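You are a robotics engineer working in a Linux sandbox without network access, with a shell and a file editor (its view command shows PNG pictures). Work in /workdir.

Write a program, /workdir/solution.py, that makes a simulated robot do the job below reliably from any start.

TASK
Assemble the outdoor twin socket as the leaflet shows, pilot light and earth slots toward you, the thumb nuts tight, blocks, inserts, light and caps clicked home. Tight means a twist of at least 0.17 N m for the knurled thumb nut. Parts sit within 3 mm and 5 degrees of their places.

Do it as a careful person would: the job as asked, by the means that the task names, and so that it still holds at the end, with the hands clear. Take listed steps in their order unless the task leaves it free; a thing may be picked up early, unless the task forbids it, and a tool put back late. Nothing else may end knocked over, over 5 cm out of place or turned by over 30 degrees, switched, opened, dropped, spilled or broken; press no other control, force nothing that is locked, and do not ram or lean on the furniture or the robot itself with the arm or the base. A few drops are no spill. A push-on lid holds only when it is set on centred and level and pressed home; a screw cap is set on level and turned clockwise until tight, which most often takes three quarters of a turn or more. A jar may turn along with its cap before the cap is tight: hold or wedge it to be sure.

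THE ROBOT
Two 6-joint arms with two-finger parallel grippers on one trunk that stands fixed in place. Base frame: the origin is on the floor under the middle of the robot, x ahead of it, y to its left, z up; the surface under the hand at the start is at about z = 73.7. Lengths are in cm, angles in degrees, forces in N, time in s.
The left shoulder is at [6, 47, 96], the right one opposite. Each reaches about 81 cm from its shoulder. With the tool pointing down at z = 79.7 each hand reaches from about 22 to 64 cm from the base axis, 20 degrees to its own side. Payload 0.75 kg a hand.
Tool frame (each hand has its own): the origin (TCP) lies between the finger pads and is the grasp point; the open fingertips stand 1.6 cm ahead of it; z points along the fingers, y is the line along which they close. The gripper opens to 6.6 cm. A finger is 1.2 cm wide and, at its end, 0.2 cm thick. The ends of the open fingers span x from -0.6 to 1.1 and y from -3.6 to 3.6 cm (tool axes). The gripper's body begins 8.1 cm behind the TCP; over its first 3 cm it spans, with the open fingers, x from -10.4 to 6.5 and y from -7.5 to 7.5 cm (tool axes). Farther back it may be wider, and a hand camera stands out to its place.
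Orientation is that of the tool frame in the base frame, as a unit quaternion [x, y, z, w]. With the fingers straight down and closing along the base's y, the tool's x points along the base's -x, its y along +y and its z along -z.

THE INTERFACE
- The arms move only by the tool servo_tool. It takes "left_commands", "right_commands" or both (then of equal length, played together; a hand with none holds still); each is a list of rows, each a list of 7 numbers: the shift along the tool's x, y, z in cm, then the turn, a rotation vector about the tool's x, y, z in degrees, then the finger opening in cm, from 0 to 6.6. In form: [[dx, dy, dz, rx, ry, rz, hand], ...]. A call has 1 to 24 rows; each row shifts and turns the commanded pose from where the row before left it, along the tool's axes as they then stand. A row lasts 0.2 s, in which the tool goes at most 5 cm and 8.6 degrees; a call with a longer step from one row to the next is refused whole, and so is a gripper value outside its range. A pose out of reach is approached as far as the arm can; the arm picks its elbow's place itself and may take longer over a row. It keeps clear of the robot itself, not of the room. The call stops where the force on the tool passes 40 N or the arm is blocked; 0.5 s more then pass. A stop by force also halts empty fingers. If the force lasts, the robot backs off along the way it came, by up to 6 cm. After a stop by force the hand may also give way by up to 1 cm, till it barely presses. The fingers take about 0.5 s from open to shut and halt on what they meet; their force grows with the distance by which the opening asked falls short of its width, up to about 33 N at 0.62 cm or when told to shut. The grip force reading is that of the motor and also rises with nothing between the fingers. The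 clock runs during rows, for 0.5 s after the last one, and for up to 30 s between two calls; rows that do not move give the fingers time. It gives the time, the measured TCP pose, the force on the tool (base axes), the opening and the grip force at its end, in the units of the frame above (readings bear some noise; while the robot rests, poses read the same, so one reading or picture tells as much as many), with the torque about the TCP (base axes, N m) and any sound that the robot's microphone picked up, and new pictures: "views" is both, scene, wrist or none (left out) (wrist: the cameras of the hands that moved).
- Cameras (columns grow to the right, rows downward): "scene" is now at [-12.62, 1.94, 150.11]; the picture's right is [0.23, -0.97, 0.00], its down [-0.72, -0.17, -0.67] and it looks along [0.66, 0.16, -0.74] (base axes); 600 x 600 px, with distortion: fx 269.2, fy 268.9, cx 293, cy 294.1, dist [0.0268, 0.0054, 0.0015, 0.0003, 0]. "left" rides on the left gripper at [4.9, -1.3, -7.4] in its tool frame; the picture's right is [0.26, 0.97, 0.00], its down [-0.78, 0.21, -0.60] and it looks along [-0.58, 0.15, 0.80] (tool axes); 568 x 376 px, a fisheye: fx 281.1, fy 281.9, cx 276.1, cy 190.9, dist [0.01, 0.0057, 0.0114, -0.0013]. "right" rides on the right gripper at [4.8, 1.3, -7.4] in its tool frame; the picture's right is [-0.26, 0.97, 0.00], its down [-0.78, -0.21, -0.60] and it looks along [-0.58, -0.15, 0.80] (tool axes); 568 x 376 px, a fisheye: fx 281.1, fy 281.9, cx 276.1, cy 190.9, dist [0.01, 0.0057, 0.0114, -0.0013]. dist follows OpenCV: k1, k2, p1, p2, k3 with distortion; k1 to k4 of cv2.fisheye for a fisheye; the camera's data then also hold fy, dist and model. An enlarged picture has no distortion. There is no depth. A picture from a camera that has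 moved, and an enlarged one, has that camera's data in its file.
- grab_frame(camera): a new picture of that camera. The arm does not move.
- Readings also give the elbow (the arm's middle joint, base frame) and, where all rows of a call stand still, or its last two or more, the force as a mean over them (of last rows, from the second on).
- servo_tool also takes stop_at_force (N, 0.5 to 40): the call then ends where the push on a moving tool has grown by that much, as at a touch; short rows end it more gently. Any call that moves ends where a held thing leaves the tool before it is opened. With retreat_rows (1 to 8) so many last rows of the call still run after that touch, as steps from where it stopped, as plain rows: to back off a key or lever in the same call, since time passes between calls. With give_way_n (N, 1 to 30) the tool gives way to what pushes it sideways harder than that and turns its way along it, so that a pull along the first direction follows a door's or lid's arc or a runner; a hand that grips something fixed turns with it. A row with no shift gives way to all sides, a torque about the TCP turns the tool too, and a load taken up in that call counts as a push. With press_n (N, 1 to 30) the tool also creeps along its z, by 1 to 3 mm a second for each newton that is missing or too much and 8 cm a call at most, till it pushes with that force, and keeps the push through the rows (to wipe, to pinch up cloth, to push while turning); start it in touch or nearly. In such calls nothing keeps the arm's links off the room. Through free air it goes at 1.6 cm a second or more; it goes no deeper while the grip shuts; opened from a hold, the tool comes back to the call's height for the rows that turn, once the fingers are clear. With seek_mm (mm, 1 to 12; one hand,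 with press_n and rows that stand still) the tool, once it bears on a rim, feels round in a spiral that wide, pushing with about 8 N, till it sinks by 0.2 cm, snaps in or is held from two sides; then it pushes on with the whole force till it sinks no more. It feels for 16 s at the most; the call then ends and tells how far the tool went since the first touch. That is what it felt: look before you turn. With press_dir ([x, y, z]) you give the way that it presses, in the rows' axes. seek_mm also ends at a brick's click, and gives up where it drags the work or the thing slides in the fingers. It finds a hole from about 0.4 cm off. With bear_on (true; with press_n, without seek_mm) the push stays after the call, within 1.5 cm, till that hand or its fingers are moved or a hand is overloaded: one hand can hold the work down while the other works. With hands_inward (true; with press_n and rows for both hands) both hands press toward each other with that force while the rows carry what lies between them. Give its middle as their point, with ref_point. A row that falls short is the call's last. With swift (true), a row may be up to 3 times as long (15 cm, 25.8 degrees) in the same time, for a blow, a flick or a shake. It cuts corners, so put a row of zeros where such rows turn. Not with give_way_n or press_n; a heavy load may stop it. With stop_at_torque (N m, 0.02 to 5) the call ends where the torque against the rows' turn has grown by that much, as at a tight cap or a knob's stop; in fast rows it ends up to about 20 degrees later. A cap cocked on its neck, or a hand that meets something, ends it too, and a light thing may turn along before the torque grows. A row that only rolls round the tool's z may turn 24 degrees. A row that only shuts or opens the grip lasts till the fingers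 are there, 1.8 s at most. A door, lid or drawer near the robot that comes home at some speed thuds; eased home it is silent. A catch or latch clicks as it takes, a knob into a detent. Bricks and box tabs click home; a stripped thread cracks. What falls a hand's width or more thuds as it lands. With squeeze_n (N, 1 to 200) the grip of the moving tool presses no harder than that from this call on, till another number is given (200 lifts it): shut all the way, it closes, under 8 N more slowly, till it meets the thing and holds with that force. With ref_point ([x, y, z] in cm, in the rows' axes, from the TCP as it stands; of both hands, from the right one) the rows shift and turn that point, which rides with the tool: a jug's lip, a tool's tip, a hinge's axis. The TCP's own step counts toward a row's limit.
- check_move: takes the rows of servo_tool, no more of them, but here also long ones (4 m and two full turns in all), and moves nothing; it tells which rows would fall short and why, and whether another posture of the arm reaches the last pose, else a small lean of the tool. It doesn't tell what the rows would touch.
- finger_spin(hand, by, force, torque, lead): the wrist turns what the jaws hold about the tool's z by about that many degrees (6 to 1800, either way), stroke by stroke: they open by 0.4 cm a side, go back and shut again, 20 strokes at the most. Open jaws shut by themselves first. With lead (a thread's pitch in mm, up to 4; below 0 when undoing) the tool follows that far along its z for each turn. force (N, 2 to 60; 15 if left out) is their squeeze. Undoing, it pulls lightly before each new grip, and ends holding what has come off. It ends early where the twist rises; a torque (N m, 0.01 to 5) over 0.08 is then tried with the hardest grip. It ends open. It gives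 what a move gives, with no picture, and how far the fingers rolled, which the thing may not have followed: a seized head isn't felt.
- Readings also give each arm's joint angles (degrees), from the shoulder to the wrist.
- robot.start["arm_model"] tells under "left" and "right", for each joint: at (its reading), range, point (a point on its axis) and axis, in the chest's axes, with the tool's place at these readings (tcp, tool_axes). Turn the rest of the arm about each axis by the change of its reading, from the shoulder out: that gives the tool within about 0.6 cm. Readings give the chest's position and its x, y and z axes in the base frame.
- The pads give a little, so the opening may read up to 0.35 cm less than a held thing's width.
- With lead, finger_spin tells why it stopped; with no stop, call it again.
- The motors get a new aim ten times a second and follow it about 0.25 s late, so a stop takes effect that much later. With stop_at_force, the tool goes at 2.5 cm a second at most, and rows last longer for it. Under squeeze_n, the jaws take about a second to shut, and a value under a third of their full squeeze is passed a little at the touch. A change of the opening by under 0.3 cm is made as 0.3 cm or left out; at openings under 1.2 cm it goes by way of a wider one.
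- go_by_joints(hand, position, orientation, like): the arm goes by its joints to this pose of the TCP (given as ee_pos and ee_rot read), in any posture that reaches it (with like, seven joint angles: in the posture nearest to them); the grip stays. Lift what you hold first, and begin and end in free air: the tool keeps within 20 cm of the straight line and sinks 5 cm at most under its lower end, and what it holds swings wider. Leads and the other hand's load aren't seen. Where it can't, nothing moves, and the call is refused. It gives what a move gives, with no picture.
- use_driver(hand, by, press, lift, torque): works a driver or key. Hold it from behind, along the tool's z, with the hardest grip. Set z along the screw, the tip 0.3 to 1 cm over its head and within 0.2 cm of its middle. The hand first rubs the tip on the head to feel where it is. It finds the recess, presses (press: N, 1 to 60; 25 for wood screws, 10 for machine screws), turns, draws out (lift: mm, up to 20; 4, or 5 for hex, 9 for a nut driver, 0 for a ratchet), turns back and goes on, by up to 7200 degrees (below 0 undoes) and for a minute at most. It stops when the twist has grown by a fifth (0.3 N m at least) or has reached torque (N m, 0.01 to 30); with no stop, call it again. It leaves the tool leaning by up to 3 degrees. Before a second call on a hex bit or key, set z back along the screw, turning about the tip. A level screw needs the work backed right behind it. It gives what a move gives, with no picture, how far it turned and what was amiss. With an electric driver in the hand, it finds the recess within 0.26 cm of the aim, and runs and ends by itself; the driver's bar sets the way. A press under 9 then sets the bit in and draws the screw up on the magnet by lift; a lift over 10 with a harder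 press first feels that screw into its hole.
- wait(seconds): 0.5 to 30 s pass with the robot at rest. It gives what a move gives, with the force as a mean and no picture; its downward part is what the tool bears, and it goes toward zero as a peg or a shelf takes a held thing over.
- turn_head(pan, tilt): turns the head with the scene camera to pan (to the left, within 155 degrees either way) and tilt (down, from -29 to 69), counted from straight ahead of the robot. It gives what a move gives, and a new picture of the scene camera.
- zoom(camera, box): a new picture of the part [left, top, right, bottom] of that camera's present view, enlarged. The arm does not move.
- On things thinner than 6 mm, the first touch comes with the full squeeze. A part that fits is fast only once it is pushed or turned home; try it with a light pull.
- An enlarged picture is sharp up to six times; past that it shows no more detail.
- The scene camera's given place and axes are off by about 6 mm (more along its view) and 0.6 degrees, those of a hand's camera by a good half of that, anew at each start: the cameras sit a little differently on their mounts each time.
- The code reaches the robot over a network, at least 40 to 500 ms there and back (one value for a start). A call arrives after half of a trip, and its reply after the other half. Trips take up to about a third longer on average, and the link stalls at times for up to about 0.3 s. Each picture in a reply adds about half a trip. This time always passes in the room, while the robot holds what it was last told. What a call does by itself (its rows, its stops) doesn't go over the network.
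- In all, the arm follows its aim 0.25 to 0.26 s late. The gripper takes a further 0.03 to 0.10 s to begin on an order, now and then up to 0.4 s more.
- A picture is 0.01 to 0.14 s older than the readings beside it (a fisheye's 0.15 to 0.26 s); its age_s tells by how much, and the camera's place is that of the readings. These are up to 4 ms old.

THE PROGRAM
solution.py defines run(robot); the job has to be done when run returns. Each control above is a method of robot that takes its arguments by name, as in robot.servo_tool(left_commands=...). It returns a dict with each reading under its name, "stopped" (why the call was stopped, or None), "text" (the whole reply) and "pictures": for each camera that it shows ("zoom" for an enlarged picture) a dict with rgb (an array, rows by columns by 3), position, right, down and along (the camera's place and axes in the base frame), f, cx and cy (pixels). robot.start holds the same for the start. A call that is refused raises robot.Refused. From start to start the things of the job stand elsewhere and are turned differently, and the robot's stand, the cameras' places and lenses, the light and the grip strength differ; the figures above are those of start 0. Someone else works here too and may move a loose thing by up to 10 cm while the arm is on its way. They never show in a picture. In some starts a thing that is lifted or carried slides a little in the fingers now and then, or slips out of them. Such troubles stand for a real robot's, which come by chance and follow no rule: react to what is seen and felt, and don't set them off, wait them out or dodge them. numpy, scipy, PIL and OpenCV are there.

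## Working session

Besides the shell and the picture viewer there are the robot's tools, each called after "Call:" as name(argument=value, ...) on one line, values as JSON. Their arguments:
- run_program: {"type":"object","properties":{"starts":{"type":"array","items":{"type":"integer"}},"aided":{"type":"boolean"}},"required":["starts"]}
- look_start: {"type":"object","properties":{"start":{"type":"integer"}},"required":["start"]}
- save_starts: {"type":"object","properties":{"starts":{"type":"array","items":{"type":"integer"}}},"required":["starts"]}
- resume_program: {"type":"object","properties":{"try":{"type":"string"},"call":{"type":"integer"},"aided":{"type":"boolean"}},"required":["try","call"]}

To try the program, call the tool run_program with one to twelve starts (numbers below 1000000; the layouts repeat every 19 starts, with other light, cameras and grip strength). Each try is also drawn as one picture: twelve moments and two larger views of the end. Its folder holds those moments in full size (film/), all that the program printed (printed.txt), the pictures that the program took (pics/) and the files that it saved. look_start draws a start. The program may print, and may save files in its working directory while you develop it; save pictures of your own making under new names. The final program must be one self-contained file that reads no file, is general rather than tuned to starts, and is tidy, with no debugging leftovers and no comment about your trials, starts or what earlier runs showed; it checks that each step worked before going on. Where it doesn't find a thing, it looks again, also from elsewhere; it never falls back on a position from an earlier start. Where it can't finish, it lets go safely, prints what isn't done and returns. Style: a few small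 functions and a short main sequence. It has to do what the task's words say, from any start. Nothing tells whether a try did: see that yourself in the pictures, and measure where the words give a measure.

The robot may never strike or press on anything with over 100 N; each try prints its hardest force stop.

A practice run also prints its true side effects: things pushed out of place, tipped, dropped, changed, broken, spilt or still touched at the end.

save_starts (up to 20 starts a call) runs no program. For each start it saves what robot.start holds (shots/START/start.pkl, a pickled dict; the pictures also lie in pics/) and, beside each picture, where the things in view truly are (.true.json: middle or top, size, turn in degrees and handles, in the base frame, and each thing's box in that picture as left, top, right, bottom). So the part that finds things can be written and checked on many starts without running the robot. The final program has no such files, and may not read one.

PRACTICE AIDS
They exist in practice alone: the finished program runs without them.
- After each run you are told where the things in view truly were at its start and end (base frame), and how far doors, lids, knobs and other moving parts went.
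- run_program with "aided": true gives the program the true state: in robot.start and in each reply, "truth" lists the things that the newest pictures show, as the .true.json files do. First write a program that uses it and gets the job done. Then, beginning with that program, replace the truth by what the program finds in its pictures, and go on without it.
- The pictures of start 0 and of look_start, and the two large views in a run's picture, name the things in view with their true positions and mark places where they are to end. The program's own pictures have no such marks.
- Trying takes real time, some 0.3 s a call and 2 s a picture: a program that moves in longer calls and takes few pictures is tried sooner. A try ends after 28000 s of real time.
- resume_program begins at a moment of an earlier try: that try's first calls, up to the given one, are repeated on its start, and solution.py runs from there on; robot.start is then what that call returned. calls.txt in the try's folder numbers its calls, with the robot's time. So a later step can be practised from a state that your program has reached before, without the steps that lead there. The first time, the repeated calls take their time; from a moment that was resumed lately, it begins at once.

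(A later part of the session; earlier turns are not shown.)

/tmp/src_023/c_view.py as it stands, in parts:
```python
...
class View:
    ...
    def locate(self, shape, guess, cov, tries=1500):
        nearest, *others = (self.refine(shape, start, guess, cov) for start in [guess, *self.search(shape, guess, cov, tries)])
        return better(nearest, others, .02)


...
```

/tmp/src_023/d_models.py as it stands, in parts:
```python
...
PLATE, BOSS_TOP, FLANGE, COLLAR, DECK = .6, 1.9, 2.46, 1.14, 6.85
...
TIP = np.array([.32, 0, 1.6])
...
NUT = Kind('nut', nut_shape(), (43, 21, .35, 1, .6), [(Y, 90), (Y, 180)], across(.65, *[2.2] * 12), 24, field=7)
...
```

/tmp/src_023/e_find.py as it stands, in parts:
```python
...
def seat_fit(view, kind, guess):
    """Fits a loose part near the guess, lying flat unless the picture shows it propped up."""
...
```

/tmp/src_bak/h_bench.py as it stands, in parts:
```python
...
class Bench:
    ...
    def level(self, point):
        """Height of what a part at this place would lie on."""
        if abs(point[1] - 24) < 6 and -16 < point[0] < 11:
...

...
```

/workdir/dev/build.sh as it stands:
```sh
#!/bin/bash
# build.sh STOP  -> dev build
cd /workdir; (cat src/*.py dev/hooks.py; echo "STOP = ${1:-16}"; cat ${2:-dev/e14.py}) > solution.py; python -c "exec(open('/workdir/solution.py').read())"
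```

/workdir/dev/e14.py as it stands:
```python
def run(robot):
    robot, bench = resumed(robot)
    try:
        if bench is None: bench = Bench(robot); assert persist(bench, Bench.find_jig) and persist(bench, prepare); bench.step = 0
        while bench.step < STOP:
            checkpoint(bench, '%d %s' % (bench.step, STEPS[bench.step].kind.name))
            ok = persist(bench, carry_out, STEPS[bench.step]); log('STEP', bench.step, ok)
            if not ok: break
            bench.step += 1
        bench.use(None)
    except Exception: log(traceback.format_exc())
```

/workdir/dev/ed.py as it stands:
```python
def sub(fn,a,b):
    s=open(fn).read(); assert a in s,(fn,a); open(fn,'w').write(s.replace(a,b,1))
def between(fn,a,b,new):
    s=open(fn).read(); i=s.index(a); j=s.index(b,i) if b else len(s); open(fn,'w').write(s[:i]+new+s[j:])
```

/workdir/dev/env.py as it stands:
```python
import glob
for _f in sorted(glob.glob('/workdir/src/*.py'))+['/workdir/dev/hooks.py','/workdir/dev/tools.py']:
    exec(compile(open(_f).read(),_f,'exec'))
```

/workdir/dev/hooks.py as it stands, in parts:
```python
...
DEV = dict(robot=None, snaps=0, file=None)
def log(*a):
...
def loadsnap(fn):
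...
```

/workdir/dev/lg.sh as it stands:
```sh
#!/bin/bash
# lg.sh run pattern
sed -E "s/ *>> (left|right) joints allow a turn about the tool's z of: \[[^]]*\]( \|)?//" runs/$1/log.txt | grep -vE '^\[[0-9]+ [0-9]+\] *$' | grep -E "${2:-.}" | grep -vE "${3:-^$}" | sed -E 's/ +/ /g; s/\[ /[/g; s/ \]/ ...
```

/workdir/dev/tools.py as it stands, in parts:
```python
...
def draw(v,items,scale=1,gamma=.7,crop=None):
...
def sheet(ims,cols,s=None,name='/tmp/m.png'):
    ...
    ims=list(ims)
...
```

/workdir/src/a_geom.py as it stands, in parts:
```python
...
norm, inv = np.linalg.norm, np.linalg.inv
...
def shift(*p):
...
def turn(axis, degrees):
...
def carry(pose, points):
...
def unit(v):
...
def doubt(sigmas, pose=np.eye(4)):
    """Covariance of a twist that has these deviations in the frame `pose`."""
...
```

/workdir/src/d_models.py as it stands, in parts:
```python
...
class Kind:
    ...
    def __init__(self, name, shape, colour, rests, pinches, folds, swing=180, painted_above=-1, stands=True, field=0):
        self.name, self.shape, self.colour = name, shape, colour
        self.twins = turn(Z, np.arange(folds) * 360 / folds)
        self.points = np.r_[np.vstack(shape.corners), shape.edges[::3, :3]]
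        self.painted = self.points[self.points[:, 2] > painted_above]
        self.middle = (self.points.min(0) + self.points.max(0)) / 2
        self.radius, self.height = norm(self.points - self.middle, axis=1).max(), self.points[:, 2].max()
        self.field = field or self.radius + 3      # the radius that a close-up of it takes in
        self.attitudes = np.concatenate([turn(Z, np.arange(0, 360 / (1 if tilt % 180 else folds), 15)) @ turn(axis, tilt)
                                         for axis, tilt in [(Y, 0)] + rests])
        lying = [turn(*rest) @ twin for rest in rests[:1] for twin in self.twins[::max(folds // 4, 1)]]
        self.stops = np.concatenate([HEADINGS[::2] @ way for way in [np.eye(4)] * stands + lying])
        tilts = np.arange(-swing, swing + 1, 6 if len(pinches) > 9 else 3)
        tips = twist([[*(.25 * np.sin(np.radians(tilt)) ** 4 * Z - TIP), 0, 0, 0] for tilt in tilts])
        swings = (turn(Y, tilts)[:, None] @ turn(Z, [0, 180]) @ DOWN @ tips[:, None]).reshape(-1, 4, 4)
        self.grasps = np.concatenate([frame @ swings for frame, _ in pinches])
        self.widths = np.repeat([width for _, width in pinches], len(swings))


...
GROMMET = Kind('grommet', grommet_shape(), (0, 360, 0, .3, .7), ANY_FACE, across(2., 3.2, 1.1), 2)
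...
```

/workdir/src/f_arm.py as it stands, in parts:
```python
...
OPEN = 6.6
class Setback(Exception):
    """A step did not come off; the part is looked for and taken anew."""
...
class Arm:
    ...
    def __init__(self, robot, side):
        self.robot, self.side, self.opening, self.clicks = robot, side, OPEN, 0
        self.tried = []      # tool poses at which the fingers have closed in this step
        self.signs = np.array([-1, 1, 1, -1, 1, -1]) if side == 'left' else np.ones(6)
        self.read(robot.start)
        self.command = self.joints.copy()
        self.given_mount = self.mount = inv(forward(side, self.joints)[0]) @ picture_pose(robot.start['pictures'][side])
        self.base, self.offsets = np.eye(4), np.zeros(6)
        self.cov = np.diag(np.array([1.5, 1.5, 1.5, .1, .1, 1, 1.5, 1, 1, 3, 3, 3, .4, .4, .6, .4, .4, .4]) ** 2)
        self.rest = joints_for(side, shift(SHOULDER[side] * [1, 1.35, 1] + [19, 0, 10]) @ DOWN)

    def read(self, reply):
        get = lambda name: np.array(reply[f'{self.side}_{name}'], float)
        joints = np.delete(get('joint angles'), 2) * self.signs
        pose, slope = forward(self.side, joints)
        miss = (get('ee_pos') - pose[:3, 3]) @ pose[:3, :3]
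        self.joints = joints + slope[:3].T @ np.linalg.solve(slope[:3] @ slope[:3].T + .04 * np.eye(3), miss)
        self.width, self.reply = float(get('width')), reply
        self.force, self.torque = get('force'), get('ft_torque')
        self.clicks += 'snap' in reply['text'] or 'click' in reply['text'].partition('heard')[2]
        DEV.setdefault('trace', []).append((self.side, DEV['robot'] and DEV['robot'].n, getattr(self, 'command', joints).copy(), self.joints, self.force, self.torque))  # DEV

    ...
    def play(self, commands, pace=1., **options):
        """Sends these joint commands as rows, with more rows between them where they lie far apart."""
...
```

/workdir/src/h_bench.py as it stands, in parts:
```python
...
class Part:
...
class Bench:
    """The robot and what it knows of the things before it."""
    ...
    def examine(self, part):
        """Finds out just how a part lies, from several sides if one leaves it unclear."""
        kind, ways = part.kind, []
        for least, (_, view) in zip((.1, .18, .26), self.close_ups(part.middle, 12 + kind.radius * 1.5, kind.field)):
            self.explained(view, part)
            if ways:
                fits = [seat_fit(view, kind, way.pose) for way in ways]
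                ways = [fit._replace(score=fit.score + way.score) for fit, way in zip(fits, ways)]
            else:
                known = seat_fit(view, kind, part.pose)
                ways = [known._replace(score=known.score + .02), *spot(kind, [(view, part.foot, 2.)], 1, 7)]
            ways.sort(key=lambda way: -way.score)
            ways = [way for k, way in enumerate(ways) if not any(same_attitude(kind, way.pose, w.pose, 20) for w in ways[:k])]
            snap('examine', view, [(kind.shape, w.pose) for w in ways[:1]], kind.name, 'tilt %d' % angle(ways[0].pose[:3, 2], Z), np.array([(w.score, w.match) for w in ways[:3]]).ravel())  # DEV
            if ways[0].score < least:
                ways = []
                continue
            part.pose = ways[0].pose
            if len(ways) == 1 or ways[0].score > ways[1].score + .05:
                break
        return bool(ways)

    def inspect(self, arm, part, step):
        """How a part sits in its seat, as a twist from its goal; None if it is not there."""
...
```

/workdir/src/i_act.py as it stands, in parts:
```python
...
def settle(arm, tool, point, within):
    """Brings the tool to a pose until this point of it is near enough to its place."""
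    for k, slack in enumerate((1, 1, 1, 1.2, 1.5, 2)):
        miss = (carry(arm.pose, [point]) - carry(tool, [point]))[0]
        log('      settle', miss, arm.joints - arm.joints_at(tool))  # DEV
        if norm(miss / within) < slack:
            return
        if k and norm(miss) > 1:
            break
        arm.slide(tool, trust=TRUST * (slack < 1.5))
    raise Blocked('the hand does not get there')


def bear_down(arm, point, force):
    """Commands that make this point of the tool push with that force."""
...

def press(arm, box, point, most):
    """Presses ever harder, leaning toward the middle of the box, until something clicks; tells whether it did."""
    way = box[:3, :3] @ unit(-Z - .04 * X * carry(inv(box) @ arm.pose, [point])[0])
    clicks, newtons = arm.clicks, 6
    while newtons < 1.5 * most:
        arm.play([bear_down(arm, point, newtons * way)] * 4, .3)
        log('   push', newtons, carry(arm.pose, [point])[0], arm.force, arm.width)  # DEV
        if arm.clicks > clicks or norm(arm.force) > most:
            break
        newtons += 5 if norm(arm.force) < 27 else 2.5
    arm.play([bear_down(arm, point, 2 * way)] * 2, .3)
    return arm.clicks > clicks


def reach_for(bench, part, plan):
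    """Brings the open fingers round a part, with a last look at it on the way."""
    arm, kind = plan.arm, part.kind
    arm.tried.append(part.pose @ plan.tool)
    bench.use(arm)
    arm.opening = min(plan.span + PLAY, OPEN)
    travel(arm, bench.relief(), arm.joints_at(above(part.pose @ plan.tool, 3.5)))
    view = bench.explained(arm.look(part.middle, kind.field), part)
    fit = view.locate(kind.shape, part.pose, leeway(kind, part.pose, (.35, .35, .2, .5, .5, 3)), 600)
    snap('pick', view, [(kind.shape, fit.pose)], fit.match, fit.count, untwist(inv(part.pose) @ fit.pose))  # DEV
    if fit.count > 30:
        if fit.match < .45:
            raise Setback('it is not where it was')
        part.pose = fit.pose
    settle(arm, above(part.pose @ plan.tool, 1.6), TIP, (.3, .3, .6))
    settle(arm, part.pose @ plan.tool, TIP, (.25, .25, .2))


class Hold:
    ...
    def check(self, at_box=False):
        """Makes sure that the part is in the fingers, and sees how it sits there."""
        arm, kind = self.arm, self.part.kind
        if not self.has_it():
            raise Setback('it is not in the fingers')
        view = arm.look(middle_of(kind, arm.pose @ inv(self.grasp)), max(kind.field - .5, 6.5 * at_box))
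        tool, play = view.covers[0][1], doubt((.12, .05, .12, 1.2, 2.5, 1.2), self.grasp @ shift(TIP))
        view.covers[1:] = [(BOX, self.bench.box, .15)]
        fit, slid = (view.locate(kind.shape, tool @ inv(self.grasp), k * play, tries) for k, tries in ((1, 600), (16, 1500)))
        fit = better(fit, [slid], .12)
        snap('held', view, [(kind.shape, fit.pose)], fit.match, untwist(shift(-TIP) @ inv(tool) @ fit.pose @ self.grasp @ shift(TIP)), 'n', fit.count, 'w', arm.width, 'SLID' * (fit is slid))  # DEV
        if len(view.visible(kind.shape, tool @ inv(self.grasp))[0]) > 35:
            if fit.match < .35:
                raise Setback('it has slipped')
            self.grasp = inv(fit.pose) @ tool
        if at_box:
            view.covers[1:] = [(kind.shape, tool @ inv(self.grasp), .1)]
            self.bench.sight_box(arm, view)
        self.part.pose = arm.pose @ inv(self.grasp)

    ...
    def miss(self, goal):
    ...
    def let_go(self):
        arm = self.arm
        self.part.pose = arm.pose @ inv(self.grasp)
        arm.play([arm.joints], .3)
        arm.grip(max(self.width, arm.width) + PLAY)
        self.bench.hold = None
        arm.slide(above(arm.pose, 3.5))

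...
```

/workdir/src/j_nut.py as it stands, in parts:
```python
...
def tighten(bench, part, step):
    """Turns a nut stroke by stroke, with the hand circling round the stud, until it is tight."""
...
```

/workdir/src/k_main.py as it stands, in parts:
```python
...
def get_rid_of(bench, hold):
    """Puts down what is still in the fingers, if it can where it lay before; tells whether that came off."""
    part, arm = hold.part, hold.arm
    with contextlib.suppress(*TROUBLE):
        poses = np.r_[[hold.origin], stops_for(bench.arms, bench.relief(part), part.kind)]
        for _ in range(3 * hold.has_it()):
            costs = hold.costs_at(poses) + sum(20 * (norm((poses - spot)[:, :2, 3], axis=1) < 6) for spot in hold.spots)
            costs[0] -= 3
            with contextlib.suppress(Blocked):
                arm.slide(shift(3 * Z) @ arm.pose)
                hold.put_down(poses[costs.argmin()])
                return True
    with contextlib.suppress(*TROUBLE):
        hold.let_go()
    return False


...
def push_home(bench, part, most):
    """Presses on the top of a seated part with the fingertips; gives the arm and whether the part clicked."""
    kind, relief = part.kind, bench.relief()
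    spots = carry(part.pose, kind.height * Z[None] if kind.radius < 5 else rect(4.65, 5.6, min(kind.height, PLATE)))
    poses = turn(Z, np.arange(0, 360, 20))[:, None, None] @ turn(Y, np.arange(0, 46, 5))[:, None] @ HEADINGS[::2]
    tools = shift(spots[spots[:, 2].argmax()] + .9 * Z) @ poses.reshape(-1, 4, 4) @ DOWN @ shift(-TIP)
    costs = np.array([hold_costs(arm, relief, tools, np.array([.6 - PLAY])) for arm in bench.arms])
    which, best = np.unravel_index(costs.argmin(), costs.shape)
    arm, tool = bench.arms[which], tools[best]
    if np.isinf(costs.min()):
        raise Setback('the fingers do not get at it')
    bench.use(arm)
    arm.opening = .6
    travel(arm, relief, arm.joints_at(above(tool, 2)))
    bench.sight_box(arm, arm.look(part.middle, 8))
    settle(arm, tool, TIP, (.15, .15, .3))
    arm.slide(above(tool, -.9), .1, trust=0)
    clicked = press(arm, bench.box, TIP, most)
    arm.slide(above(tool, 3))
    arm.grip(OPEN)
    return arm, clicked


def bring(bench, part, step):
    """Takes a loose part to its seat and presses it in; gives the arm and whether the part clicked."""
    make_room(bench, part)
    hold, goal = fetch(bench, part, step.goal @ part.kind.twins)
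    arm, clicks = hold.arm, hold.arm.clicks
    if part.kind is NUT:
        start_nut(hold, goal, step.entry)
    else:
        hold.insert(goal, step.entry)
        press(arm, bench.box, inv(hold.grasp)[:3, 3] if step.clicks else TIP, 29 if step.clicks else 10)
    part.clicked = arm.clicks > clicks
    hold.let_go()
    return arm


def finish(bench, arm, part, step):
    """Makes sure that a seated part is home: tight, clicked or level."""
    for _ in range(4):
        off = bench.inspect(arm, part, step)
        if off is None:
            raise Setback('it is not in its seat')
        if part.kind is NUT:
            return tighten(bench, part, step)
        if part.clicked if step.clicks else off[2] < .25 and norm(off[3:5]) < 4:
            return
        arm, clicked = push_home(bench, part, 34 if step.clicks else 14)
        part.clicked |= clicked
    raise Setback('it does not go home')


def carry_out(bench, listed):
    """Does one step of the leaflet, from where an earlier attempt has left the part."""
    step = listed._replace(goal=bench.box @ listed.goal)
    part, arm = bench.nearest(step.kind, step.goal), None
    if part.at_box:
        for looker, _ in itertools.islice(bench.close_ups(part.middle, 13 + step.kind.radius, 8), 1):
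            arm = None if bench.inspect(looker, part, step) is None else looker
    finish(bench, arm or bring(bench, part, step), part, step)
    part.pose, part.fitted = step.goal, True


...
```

View /tmp/m.png

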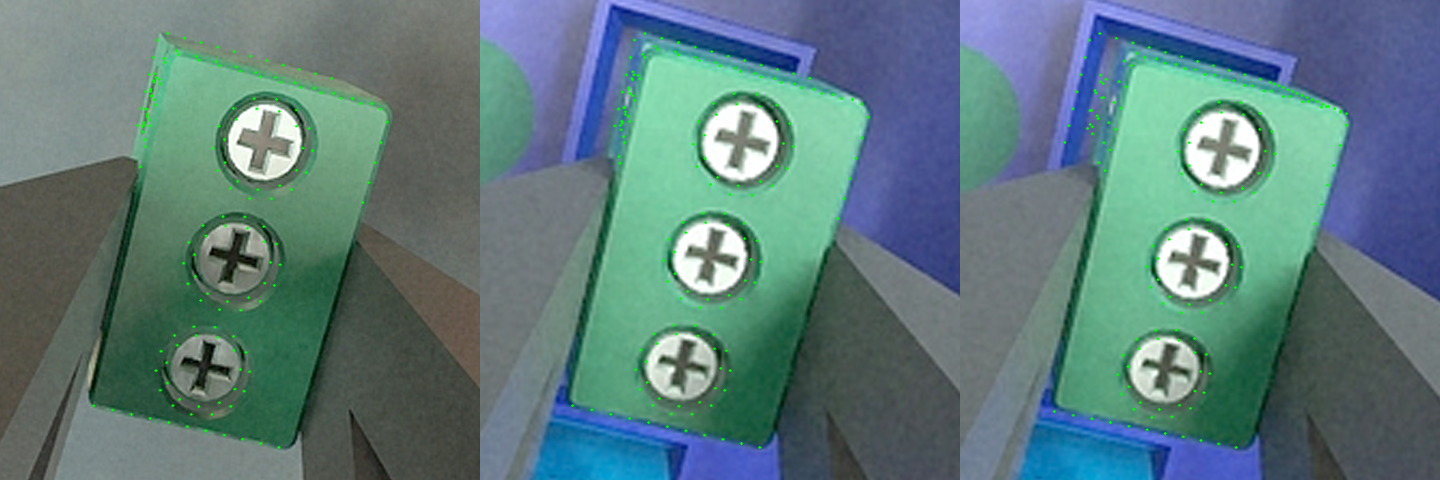

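```bash
cd /workdir; python - <<'EOF'
exec(open('/workdir/dev/ed.py').read())
f='src/i_act.py'
sub(f,"tool, play = view.covers[0][1], doubt((.12, .05, .12, 1.2, 2.5, 1.2), self.grasp @ shift(TIP))","tool, play = view.covers[0][1], np.array((.12, .05, .12, 1.2, 2.5, 1.2))")
sub(f,"fit, slid = (view.locate(kind.shape, tool @ inv(self.grasp), k * play, tries) for k, tries in ((1, 600), (16, 1500)))",
"""fit, slid = (view.locate(kind.shape, tool @ inv(self.grasp), doubt(play * wider, self.grasp @ shift(TIP)), 1000)
                     for wider in (1, (4, 1, 4, 1, 4, 2) if at_box else 4))""")
EOF
dev/lg.sh 023_start20 . | awk -F'[][ ]' '$2>=728 && $2<=742 || $2>=975 && $2<=1012' | cut -c1-170; echo; dev/lg.sh 023_start24 . | awk -F'[][ ]' '$2>=66 && $2<=80 || $2>=305 && $2<=330' | cut -c1-170
```

```text
[728 1516] settle [0.06 -0.17 0.23] [-0.03 -0.51 0.49 -0.34 -0.11 -0.24]
[729 1518] put [-0.07 -0.09 -0.18]
[734 1525] #210_examine nut tilt 0 [0.4 0.74 0.2 0.45 0.18 0.57]
[734 1525] plan left cost 7.2 take 0.5 w 2.20 tilt 5 skew [-0. 0. -0.] [-62. 56. 56. -2. 62. -9.]
[739 1544] #211_pick 0.76 91 [0.21 -0.39 -0. 0.12 0.12 -0.01]
[739 1544] settle [0.3 0.75 0.75] [0.32 -0.75 -0.09 0.68 2.33 -0.09]
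[740 1546] settle [0.2 0.55 -0.92] [0.32 0.99 -0.19 0.18 0.52 0.11]
[740 1546] SETBACK the hand does not get there 
[975 2084] peck [-0.03 -0.07 -0.37] [-0.31 0.39 -0.09] [-1.7 -1.6 0.8]
[976 2084] #288_held 0.92 [0. -0. 0. 0.08 0.01 -0.06] n 140 w 4.43 
[976 2084] #289_box 0.77 409 [0.05 0.01 0.02 0.03 -0.28 -0.02]
[976 2084] seen [-0.04 -0.07 -0.39 -0.29 0.49 0.] -0.36
[978 2090] push 6 [0.01 3.03 5.76] [2.1 3.3 9.1] 4.43
[979 2091] push 11 [0. 3.02 5.75] [1.9 1.8 14.] 4.43
[980 2093] >> heard: snap
[980 2093] push 16 [0.02 3.03 5.67] [4. 4.4 21.8] 4.43
[982 2097] >> heard: pop
[985 2100] #290_box 0.82 441 [0.04 -0. -0.04 0.09 -0.23 -0.07]
[985 2100] #291_inspect insert 0.96 152 0.28 [0.02 0.02 0.12 -0.07 0.18 -0.22]
[985 2100] STEP 12 True
[985 2100] CHECKPOINT 13 light cpu 212
[988 2107] #292_examine light tilt 90 [0.33 0.62 0.08 0.4 0.07 0.31]
[988 2107] plan right cost 22.9 take 10.9 w 1.55 tilt 18 skew [15. 0. -4.] [40. 47. 76. -11. 74. 21.]
[990 2113] #293_pick 0.69 151 [0.04 0.02 0.03 0.12 -0.15 0.]
[990 2113] settle [-0.2 0.53 1.79] [0.58 -1.8 -0.47 0.32 2.03 0.1]
[991 2116] settle [0.04 0.28 0.17] [0.22 -0.27 0.01 0.1 -0.29 -0.2]
[991 2116] settle [-0.08 0.65 1.73] [0.62 -1.77 -0.47 0.31 1.72 -0.18]
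[992 2117] settle [-0.01 0.1 -0.07] [0.01 0.24 -0.31 0.25 0.16 -0.18]
[993 2119] gripped 0.00 of 1.55 force 24.00 off [0.07 0. -0.36 0. 0.19 -0.]
[993 2119] SETBACK it is not in the fingers 
[1000 2130] found light [-6.1 -25.75 0.74] tilt 89 score 0.41
[1000 2130] #294_peer [-5.67 -25.98 1.12]
[1002 2134] #295_examine light tilt 89 [0.44 0.76 0.15 0.41 0.02 0.35]
[1002 2134] plan right cost 22.0 take 9.6 w 1.55 tilt 25 skew [6. -0. 3.] [35. 54. 63. 1. 88. 20.]
[1004 2140] #296_pick 0.71 145 [0.02 -0.01 -0.1 -0.3 0.01 0.]
[1004 2140] settle [-0.23 0.25 1.78] [0.17 -1.97 0.2 0.51 1.71 0.83]
[1005 2143] settle [-0. -0.02 0.02] [-0.1 -0.04 0.03 0.18 0.02 -0.27]
[1005 2143] settle [-0.04 0.18 1.61] [0.09 -1.56 -0.26 0.26 1.83 -0.03]
[1006 2144] settle [-0.02 -0.02 -0.18] [0.07 0.41 -0.35 -0.15 0.25 0.07]
[1007 2146] gripped 1.42 of 1.55 force 30.90 off [0.13 -0. -0.23 0. 0.23 0.]
[1009 2148] #297_held 0.82 [-0.13 0. -0.1 -1.22 -0.22 2.69] n 95 w 1.42 
[1009 2148] place 221 24 12.56 [-8.88 -21.64 0.8 -110.4 29.58 110.4] [35. 45. 83. 21. 69. 44.]

[66 143] #026_examine insert tilt 0 [0.46 0.91 0.26 0.62 0.26 0.62]
[66 143] plan left cost 8.1 take 5.4 w 4.60 tilt 24 skew [6. -0. -3.] [-39. 60. 48. -1. 46. -24.]
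[70 152] #027_pick 0.84 236 [0.08 0.01 -0.04 0.33 -0.17 0.28]
[70 152] settle [0.18 0.19 2.03] [0.17 -1.74 -0.54 0.13 2.16 0.66]
[71 154] settle [0.1 -0.06 0.05] [-0.02 0.24 -0.55 0.13 0.26 -0.04]
[71 154] settle [0.16 0.12 1.64] [0.16 -1.45 -0.36 -0.04 1.73 0.31]
[72 155] settle [0.04 -0.08 0.21] [-0.03 -0.12 -0.12 -0.04 0.05 0.01]
[73 156] settle [-0.13 0.07 -0.23] [-0.02 0.2 -0.09 -0.04 0.37 0.01]
[74 157] settle [0.01 0.01 -0.26] [-0.02 0.25 0.03 0.16 -0.28 -0.39]
[75 158] settle [-0.2 0.19 -0.36] [-0.02 0.19 0.1 0.14 0.46 -0.39]
[76 159] settle [0.24 -0.27 0.45] [-0.01 0.09 -0.89 -0.16 0.17 0.11]
[77 160] SETBACK the hand does not get there
[79 163] threatened [('insert', array([9.17, 1.01, 1.59]), np.float64(6.8))]
[305 520] #077_box 0.69 688 [0.16 -0.14 0.18 -0.12 -0.03 0.]
[305 520] #078_inspect green block 0.73 238 0.40 [0.02 -0.01 -0.09 0.15 -0.3 -0.17]
[305 520] STEP 2 True
[305 520] CHECKPOINT 3 grommet cpu 93
[311 536] #079_examine grommet tilt 104 [0.22 0.49 0.02 0.23 0. 0.21]
[311 536] SETBACK no grasp takes it to its place 
[315 542] #080_examine grommet tilt 106 [0.24 0.56 0.23 0.63 0.05 0.29]
[318 546] #081_examine grommet tilt 107 [0.44 0.48 0.36 0.5 0.12 0.44]
[318 546] SETBACK no grasp takes it to its place 
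[322 553] #082_examine grommet tilt 107 [0.22 0.55 0.16 0.5 0.11 0.39]
[322 553] SETBACK no grasp takes it to its place 
[326 559] #083_examine grommet tilt 8 [0.25 0.84 0.21 0.55 0.14 0.53]
[328 563] #084_examine grommet tilt 17 [0.63 0.86 0.44 0.52 0.41 0.77]
[328 563] plan right cost 11.2 take 1.0 w 1.10 tilt 12 skew [-0. 0. -0.] [12. 55. 58. 9. 57. -9.]
```

```bash
cd /workdir; grep -ho "heard: [a-z, ]*" runs/0*/log.txt | sort | uniq -c; grep -H "heard: pop" runs/0*/log.txt | sed -E 's/>>.*heard/heard/'; sed -n 1,5p runs/023_start20/calls.txt | cut -c1-300; ls runs/023_start20; grep -n "pop" runs/023_start20/*.txt | cut -c1-200
```

```text
      1 heard: pop
     90 heard: snap
      1 heard: thud
      1 heard: thud 
runs/023_start20/log.txt:[982 2097]   heard: pop
1 4.5 s servo_tool
2 7.8 s servo_tool
3 9.2 s turn_head
4 9.8 s zoom
5 10.4 s zoom
calls.txt
film
film.png
log.txt
pics
printed.txt
snaps
solution.py
state
runs/023_start20/log.txt:839:[982 2097]   >> heard: pop
```

```bash
cd /workdir; cat /tmp/p1.txt /tmp/p2.txt | cut -c1-330
```

```text
0 25 24s clear: bl:rrl re:rl gr:l gr:l gr:lrl ga:l pa:l nu:l nu:l nu:rl nu:rl in:l in:l li:r(take 7 t0)l ca:l ca:rl
9 24 21s clear: bl:rl re:rrl gr:rrl gr:l gr:r ga:l pa:l nu:l nu:r nu:rl nu:r in:r in:rl li:rr ca:l ca:r
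```

```bash
cd /workdir; cat > /tmp/t.py <<'EOF'
exec(open('/workdir/dev/env.py').read())
R='runs/023_start20/snaps/'
ims=[]
for n in ('282_inspect','291_inspect','311_inspect','320_inspect'):
    v,i=loadsnap(R+n+'.pkl'); ims.append(draw(v,[],scale=700/v.size[0])[:700,:700])
sheet(ims,2,s=700)
EOF
python /tmp/t.py; dev/lg.sh 023_start20 . settle | awk -F'[][ ]' '$2>=940 && $2<=958 || $2>=1060' | grep -E 'push|snap|inspect|STEP|place' | cut -c1-170; cat runs/023_start20/printed.txt | head; ps aux | grep t_plan | head -3
```

```text
[941 2020] place 0 1 3.65 [0. -3. 5.69 0. 0. 0.] [51. 51. 53. -1. 53. -1.]
[951 2038] push 6 [0.07 -2.98 5.78] [1.7 1.7 11.7] 4.45
[952 2040] push 11 [0.08 -2.97 5.77] [-1.5 -2.4 15.4] 4.45
[953 2042] >> heard: snap
[953 2042] push 16 [0.06 -2.97 5.66] [-1.3 -1.5 21.3] 4.45
[958 2049] #282_inspect insert 0.95 180 0.31 [0.05 0.01 -0.01 0.16 -0.39 -0.07]
[958 2049] STEP 11 True
[1060 2237] push 16 [-3.4 0. 5.81] [-2.6 -3.4 20.7] 1.37
[1061 2239] >> heard: snap
[1061 2239] push 21 [-3.42 -0.03 5.71] [-3.9 -2.9 26.7] 1.37
[1066 2246] #311_inspect light 0.86 136 0.44 [0.19 -0. 0. 0.17 -0.94 -0.08]
[1066 2246] STEP 13 True
[1080 2280] place 1 24 2.49 [0. -3. 6.91 0. 0. 15.] [-47. 52. 49. -1. 69. -8.]
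[1089 2297] push 6 [0.08 -3.1 6.86] [-4.7 4.8 11.2] 5.63
[1090 2298] >> heard: snap
[1090 2298] push 11 [0.07 -3.04 6.77] [-0.9 -1.1 17.1] 5.63
[1095 2305] #320_inspect cap 0.87 203 0.47 [0.04 -0.03 -0.09 -0.74 -0.93 -0.06]
[1095 2305] STEP 14 True
[1108 2338] place 8 24 7.49 [0. 3. 6.91 0. 0. 120.] [49. 57. 47. 24. 47. 135.]
[1117 2358] push 6 [0.03 3.05 7.01] [0.9 -1.2 10.7] 5.62
[1118 2360] >> heard: snap
[1118 2360] push 11 [0.04 3.02 6.93] [-1.1 -1. 15.] 5.62
[1123 2366] #329_inspect cap 0.73 133 0.35 [0.03 0. 0.03 0.1 -0.33 0.25]
[1123 2366] STEP 15 True
agent     8763  0.0  0.0   4320  2664 ?        S    09:58   0:00 grep t_plan
```

View /tmp/m.png

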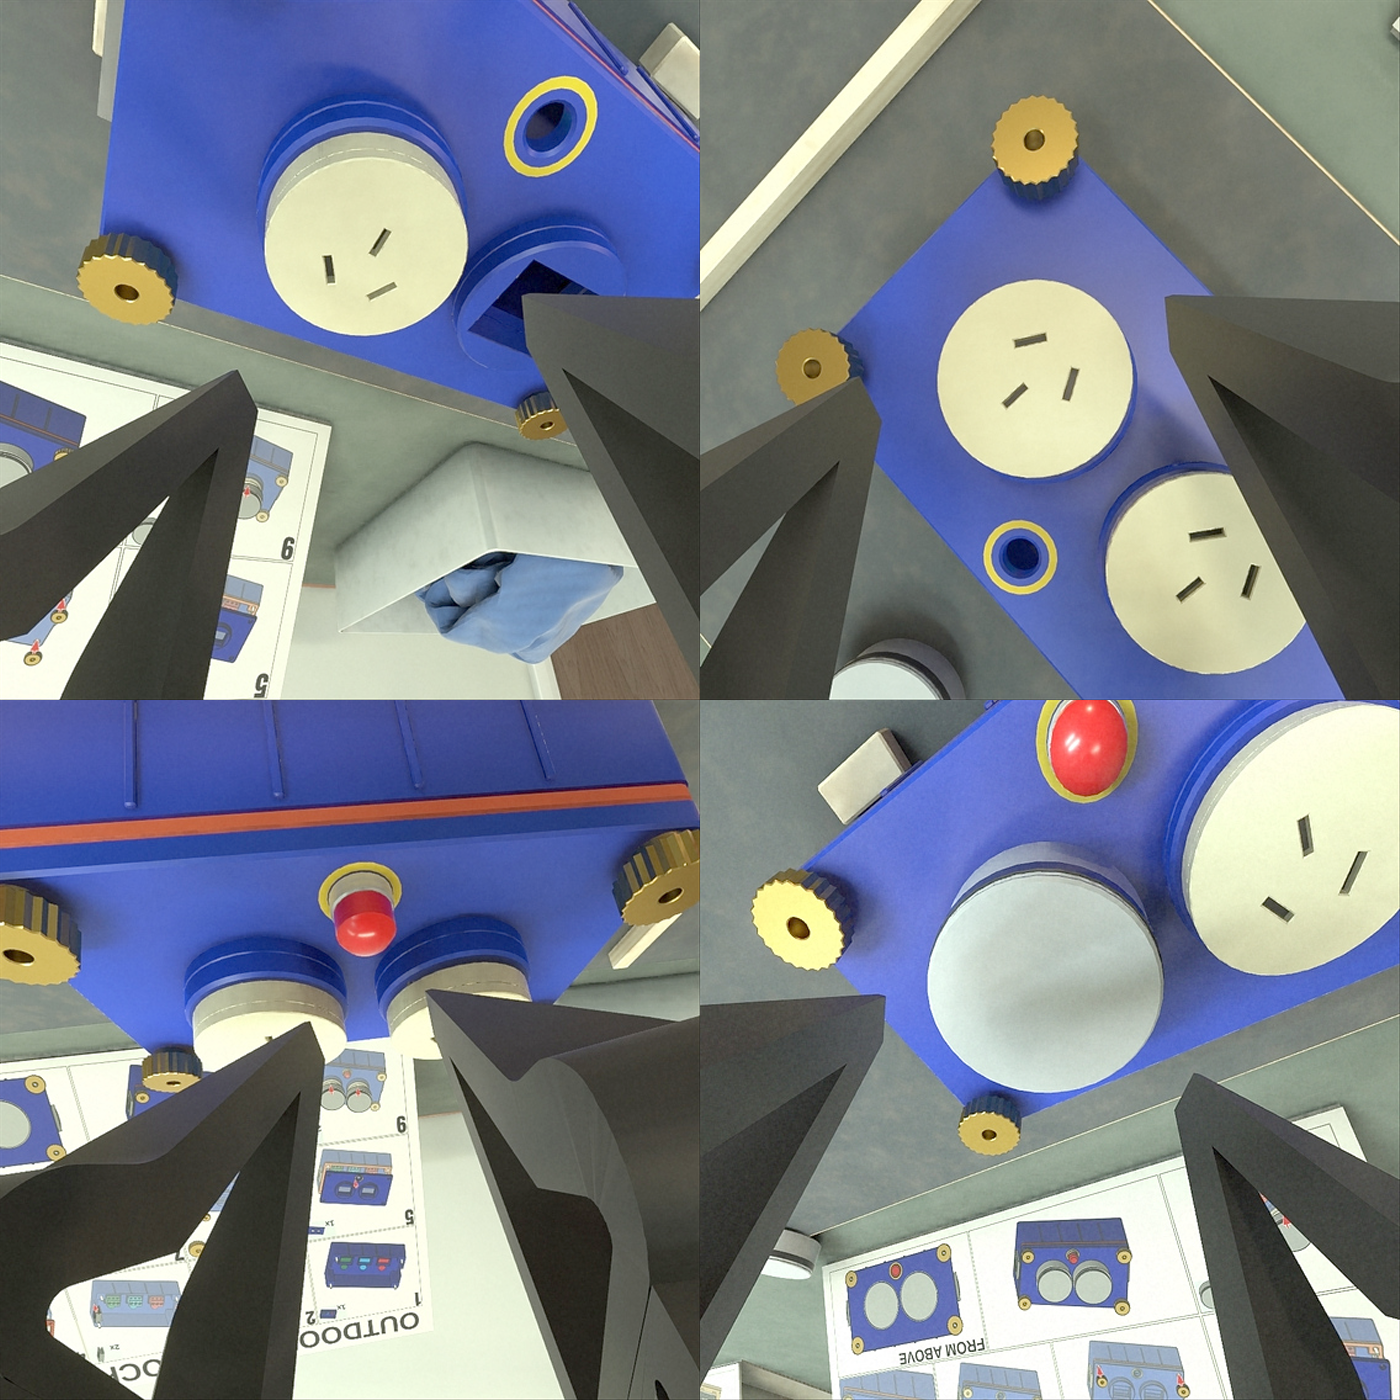

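```bash
cd /workdir; python - <<'EOF'
exec(open('/workdir/dev/ed.py').read())
f='src/f_arm.py'
sub(f,"self.opening, self.clicks = robot, side, OPEN, 0","self.opening, self.clicked = robot, side, OPEN, False")
sub(f,"        self.clicks += 'snap' in reply['text'] or 'click' in reply['text'].partition('heard')[2]\n",
"""        heard = reply['text'].partition('heard')[2].partition('\\n')[0]
        self.clicked = (self.clicked or 'snap' in heard or 'click' in heard) and 'pop' not in heard
""")
f='src/i_act.py'
sub(f,"enumerate((1, 1, 1, 1.2, 1.5, 2))","enumerate((1, 1, 1.2, 1.4, 1.6, 2, 2))")
sub(f,"if k and norm(miss) > 1:","if k and norm(miss) > 1 and miss[2] > 0:")
between(f,"def press","def reach_for",'''def press(arm, box, point, most):
    """Presses ever harder, leaning toward the middle of the box, until something clicks."""
    way, newtons = box[:3, :3] @ unit(-Z - .04 * X * carry(inv(box) @ arm.pose, [point])[0]), 6
    while newtons < 1.5 * most:
        arm.play([bear_down(arm, point, newtons * way)] * 4, .3)
        log('   push', newtons, carry(arm.pose, [point])[0], arm.force, arm.width)  # DEV
        if arm.clicked or norm(arm.force) > most:
            break
        newtons += 5 if norm(arm.force) < 27 else 2.5
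    arm.play([bear_down(arm, point, 2 * way)] * 2, .3)
    log('   eased', carry(arm.pose, [point])[0], arm.force, arm.torque)  # DEV


''')
sub(f,"        arm.play([arm.joints], .3)\n","        arm.play([arm.joints], .3)\n        log('   limp', carry(arm.pose, [TIP])[0], arm.force, arm.torque)  # DEV\n")
f='src/k_main.py'
sub(f,"with the fingertips; gives the arm and whether the part clicked.","with the fingertips; gives the arm.")
sub(f,"    arm.opening = .6\n","    arm.opening, arm.clicked = .6, False\n")
sub(f,"    clicked = press(arm, bench.box, TIP, most)\n","    press(arm, bench.box, TIP, most)\n")
sub(f,"    return arm, clicked\n","    part.clicked = arm.clicked\n    return arm\n")
sub(f,"presses it in; gives the arm and whether the part clicked.","presses it in; gives the arm.")
sub(f,"    arm, clicks = hold.arm, hold.arm.clicks\n","    arm, hold.arm.clicked = hold.arm, False\n")
sub(f,"    part.clicked = arm.clicks > clicks\n    hold.let_go()\n","    hold.let_go()\n    part.clicked = arm.clicked\n")
between(f,"def finish","def carry_out",'''def finish(bench, arm, part, step):
    """Makes sure that a seated part is home: tight, clicked or level. What bears three hard pushes has clicked unheard."""
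    for pushes in range(4):
        off = bench.inspect(arm, part, step)
        if off is None:
            raise Setback('it is not in its seat')
        if part.kind is NUT:
            return tighten(bench, part, step)
        if part.clicked and step.clicks or pushes >= 3 * step.clicks and off[2] < .25 and norm(off[3:5]) < 4:
            return
        arm = push_home(bench, part, 34 if step.clicks else 14)
    raise Setback('it does not go home')


''')
EOF
python dev/mont.py runs/023_start24/snaps/{079,080,083,084}_examine.jpg -c 4 -s 400; dev/lg.sh 023_start24 'found grom|grommet' | head -5
```

```text
[18 9] found grommet [16. -35.65 0.55] tilt 103 score 0.35
[18 9] found grommet [-13.86 -38.23 -0.44] tilt 89 score 0.30
[305 520] CHECKPOINT 3 grommet cpu 93
[311 536] #079_examine grommet tilt 104 [0.22 0.49 0.02 0.23 0. 0.21]
[315 542] #080_examine grommet tilt 106 [0.24 0.56 0.23 0.63 0.05 0.29]
```

View /tmp/m.png

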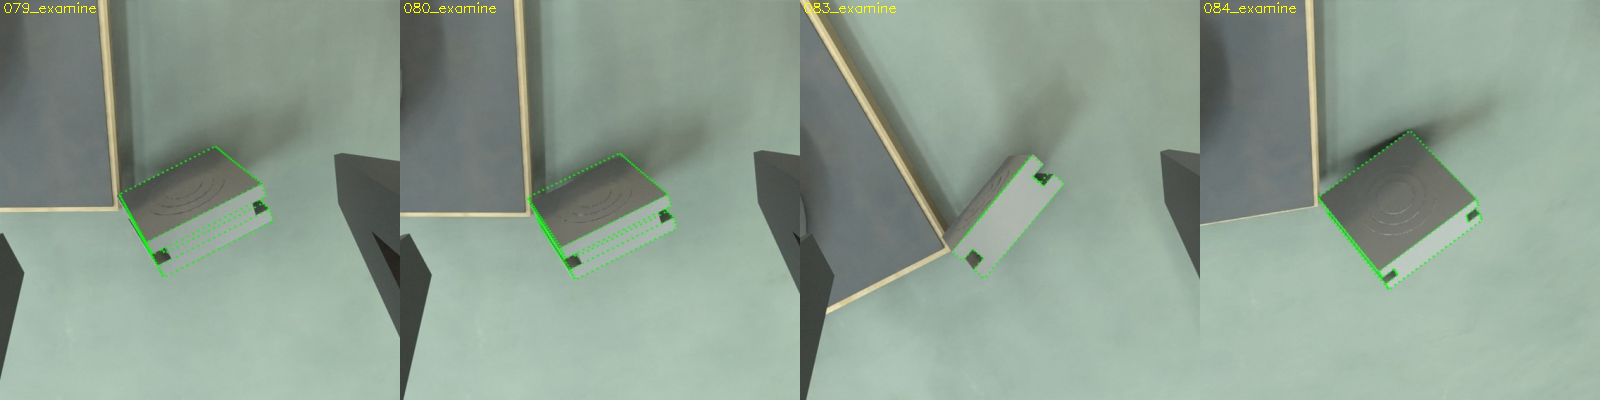

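```bash
cd /workdir; python - <<'EOF'
exec(open('/workdir/dev/ed.py').read())
sub('src/d_models.py',"        self.field = field or","        self.lookalikes = shift(self.middle) @ [turn(axis, a) for axis in (X, Z) for a in (90, 180, 270)] @ shift(-self.middle)\n        self.field = field or")
sub('src/h_bench.py',"""part.foot, 2.)], 1, 7)]
""","""part.foot, 2.)], 1, 7)]
                best = max(ways, key=lambda way: way.score)
                ways += [seat_fit(view, kind, pose) for pose in best.pose @ kind.lookalikes if best.match < .72]
""")
EOF
cat > /tmp/t.py <<'EOF'
exec(open('/workdir/dev/env.py').read())
def snap(n,v,i,*t): print(*t)
for n in ('079','080','082'):
    v,i=loadsnap(f'runs/023_start24/snaps/{n}_examine.pkl'); b=Bench.__new__(Bench); b.close_ups=lambda *a:[(0,v)]; b.explained=lambda *a:0
    t=time.time(); print(b.examine(Part(GROMMET,i[0][1])),time.time()-t)
EOF
python /tmp/t.py; sleep 200;  cat /tmp/p1.txt /tmp/p2.txt | cut -c1-330
```

```text
grommet tilt 17 [0.401 0.799 0.301 0.637 0.218 0.471]
True 4.650133371353149
grommet tilt 17 [0.449 0.865 0.344 0.693 0.311 0.599]
True 4.469329595565796
grommet tilt 17 [0.364 0.884 0.242 0.624 0.225 0.548]
True 3.7125136852264404
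0 25 24s clear: bl:rrl re:rl gr:l gr:l gr:lrl ga:l pa:l nu:l nu:l nu:rl nu:rl in:l in:l li:r(take 7 t0)l ca:l ca:rl
1 24 22s clear:rins[10. -9.]>[  4. -16.] bl:rrl re:rl gr:ll gr:rl gr:r ga:l pa:l nu:l nu:r nu:rl nu:r in:r in:r li:rr ca:l ca:r
2 21 17s clear: bl:rr re:r(put 6 t57)l(put 6 t12) gr:l(put 7 t42) gr:rl gr:r ga:l pa:l nu:l nu:r nu:l nu:r in:r in:rl li:rr ca:r ca:r
3 24 25s clear:l(take 7 t30)gro[10.  1.]>[ 5. 12.] bl:rrl re:rl gr:l gr:l gr:r ga:l pa:l nu:l nu:r nu:rl nu:r in:rr in:rl li:rr ca:l ca:r
4 25 28s clear:l(take 11 t30)gro[ 9. -4.]>[-11.   2.] bl:rl re:rl gr:rll gr:l gr:r ga:l pa:l nu:rl nu:r nu:rl nu:r in:l in:rl li:r ca:l ca:rl
5 28 26s clear:lins[9. 1.]>[ 7. 12.] bl:rrl re:rll gr:rl gr:rl gr:rrr ga:l pa:l nu:rl nu:r nu:rl nu:rr in:l in:l li:r(take 6 t42) ca:r ca:r
6 23 21s clear: bl:rr re:rrl gr:rrl gr:ll gr:r ga:l pa:l nu:l nu:r nu:rl nu:r in:r in:r li:r(take 9 t48) ca:l ca:r
7 24 25s clear:l(take 6 t36)ins[13. -0.]>[ 6. 12.] bl:rl re:rl gr:l gr:l gr:r ga:l pa:l nu:rl nu:r nu:rl nu:r in:l in:rl li:rr ca:l ca:rl
8 26 34s clear:lnut[11.  7.]>[ 4. 12.]l(take 14 t37)cap[11. -4.]>[-12.   4.] bl:rll re:rrl gr:rl gr:rl gr:r ga:l pa:l nu:l nu:r nu:l nu:r in:rr in:rl li:r ca:l ca:r
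9 24 21s clear: bl:rl re:rrl gr:rrl gr:l gr:r ga:l pa:l nu:l nu:r nu:rl nu:r in:r in:rl li:rr ca:l ca:r
10 25 25s clear:lins[12. -5.]>[ -3. -17.] bl:rrl re:rl gr:rrl gr:l gr:r ga:l pa:l nu:l nu:r nu:rl nu:r in:rl in:rl li:r ca:l ca:l
11 26 19s clear: bl:rrl re:rl gr:rrl gr:ll gr:r ga:l pa:l nu:rl nu:r nu:rl nu:r in:r in:rl li:r ca:l ca:rl
12 25 33s clear:lnut[12.  4.]>[ 4. 12.]l(take 6 t36)ins[11. -3.]>[-11.  -2.] bl:rrl re:rl gr:l gr:rl gr:rr ga:l pa:l nu:l nu:r nu:rl nu:r in:l in:r li:r(take 8 t16)r ca:l ca:r
13 24 37s clear:l(take 11 t27)nut[11.  3.]>[ 6. 12.]r(take 13 t44)ins[13. -3.]>[  5. -17.] bl:rl re:rll gr:r(take 6 t54)l gr:rl gr:r ga:l pa:l nu:l nu:r nu:rl nu:r in:r in:r li:r(take 9 t49) ca:r ca:r
14 26 27s clear:l(take 9 t30)cap[13.  4.]>[-13.   9.] bl:rrl re:rl gr:rrl gr:l gr:rr ga:l pa:l nu:l nu:r nu:rl nu:r in:rr in:rl li:r ca:l ca:r
15 24 24s clear: bl:rr re:rr gr:rr gr:rl gr:r ga:l pa:l nu:rl nu:r nu:rl nu:r in:r in:rl li:rr ca:r ca:r
16 27 31s clear:lins[10.  2.]>[ 7. 12.]r(take 10 t28)cap[10. -8.]>[  5. -17.] bl:rrl re:rl gr:rrl gr:l gr:r ga:l pa:l nu:rl nu:r nu:rl nu:r in:l in:rl li:rr ca:r ca:l
17 24 24s clear:lins[11.  3.]>[ 7. 12.] bl:rl re:rrl gr:l gr:rl gr:r ga:l pa:l nu:rl nu:r nu:rl nu:r in:l in:r li:rr ca:r ca:r
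18 26 24s clear:r(take 7 t39)gro[12. -7.]>[  5. -20.] bl:rrl re:rl gr:rll gr:rl gr:r ga:l pa:l nu:l nu:r nu:rl nu:r in:r in:rl li:rr ca:l ca:l
```

```bash
cd /workdir
dev/build.sh 16
```

```text
(no output)
```

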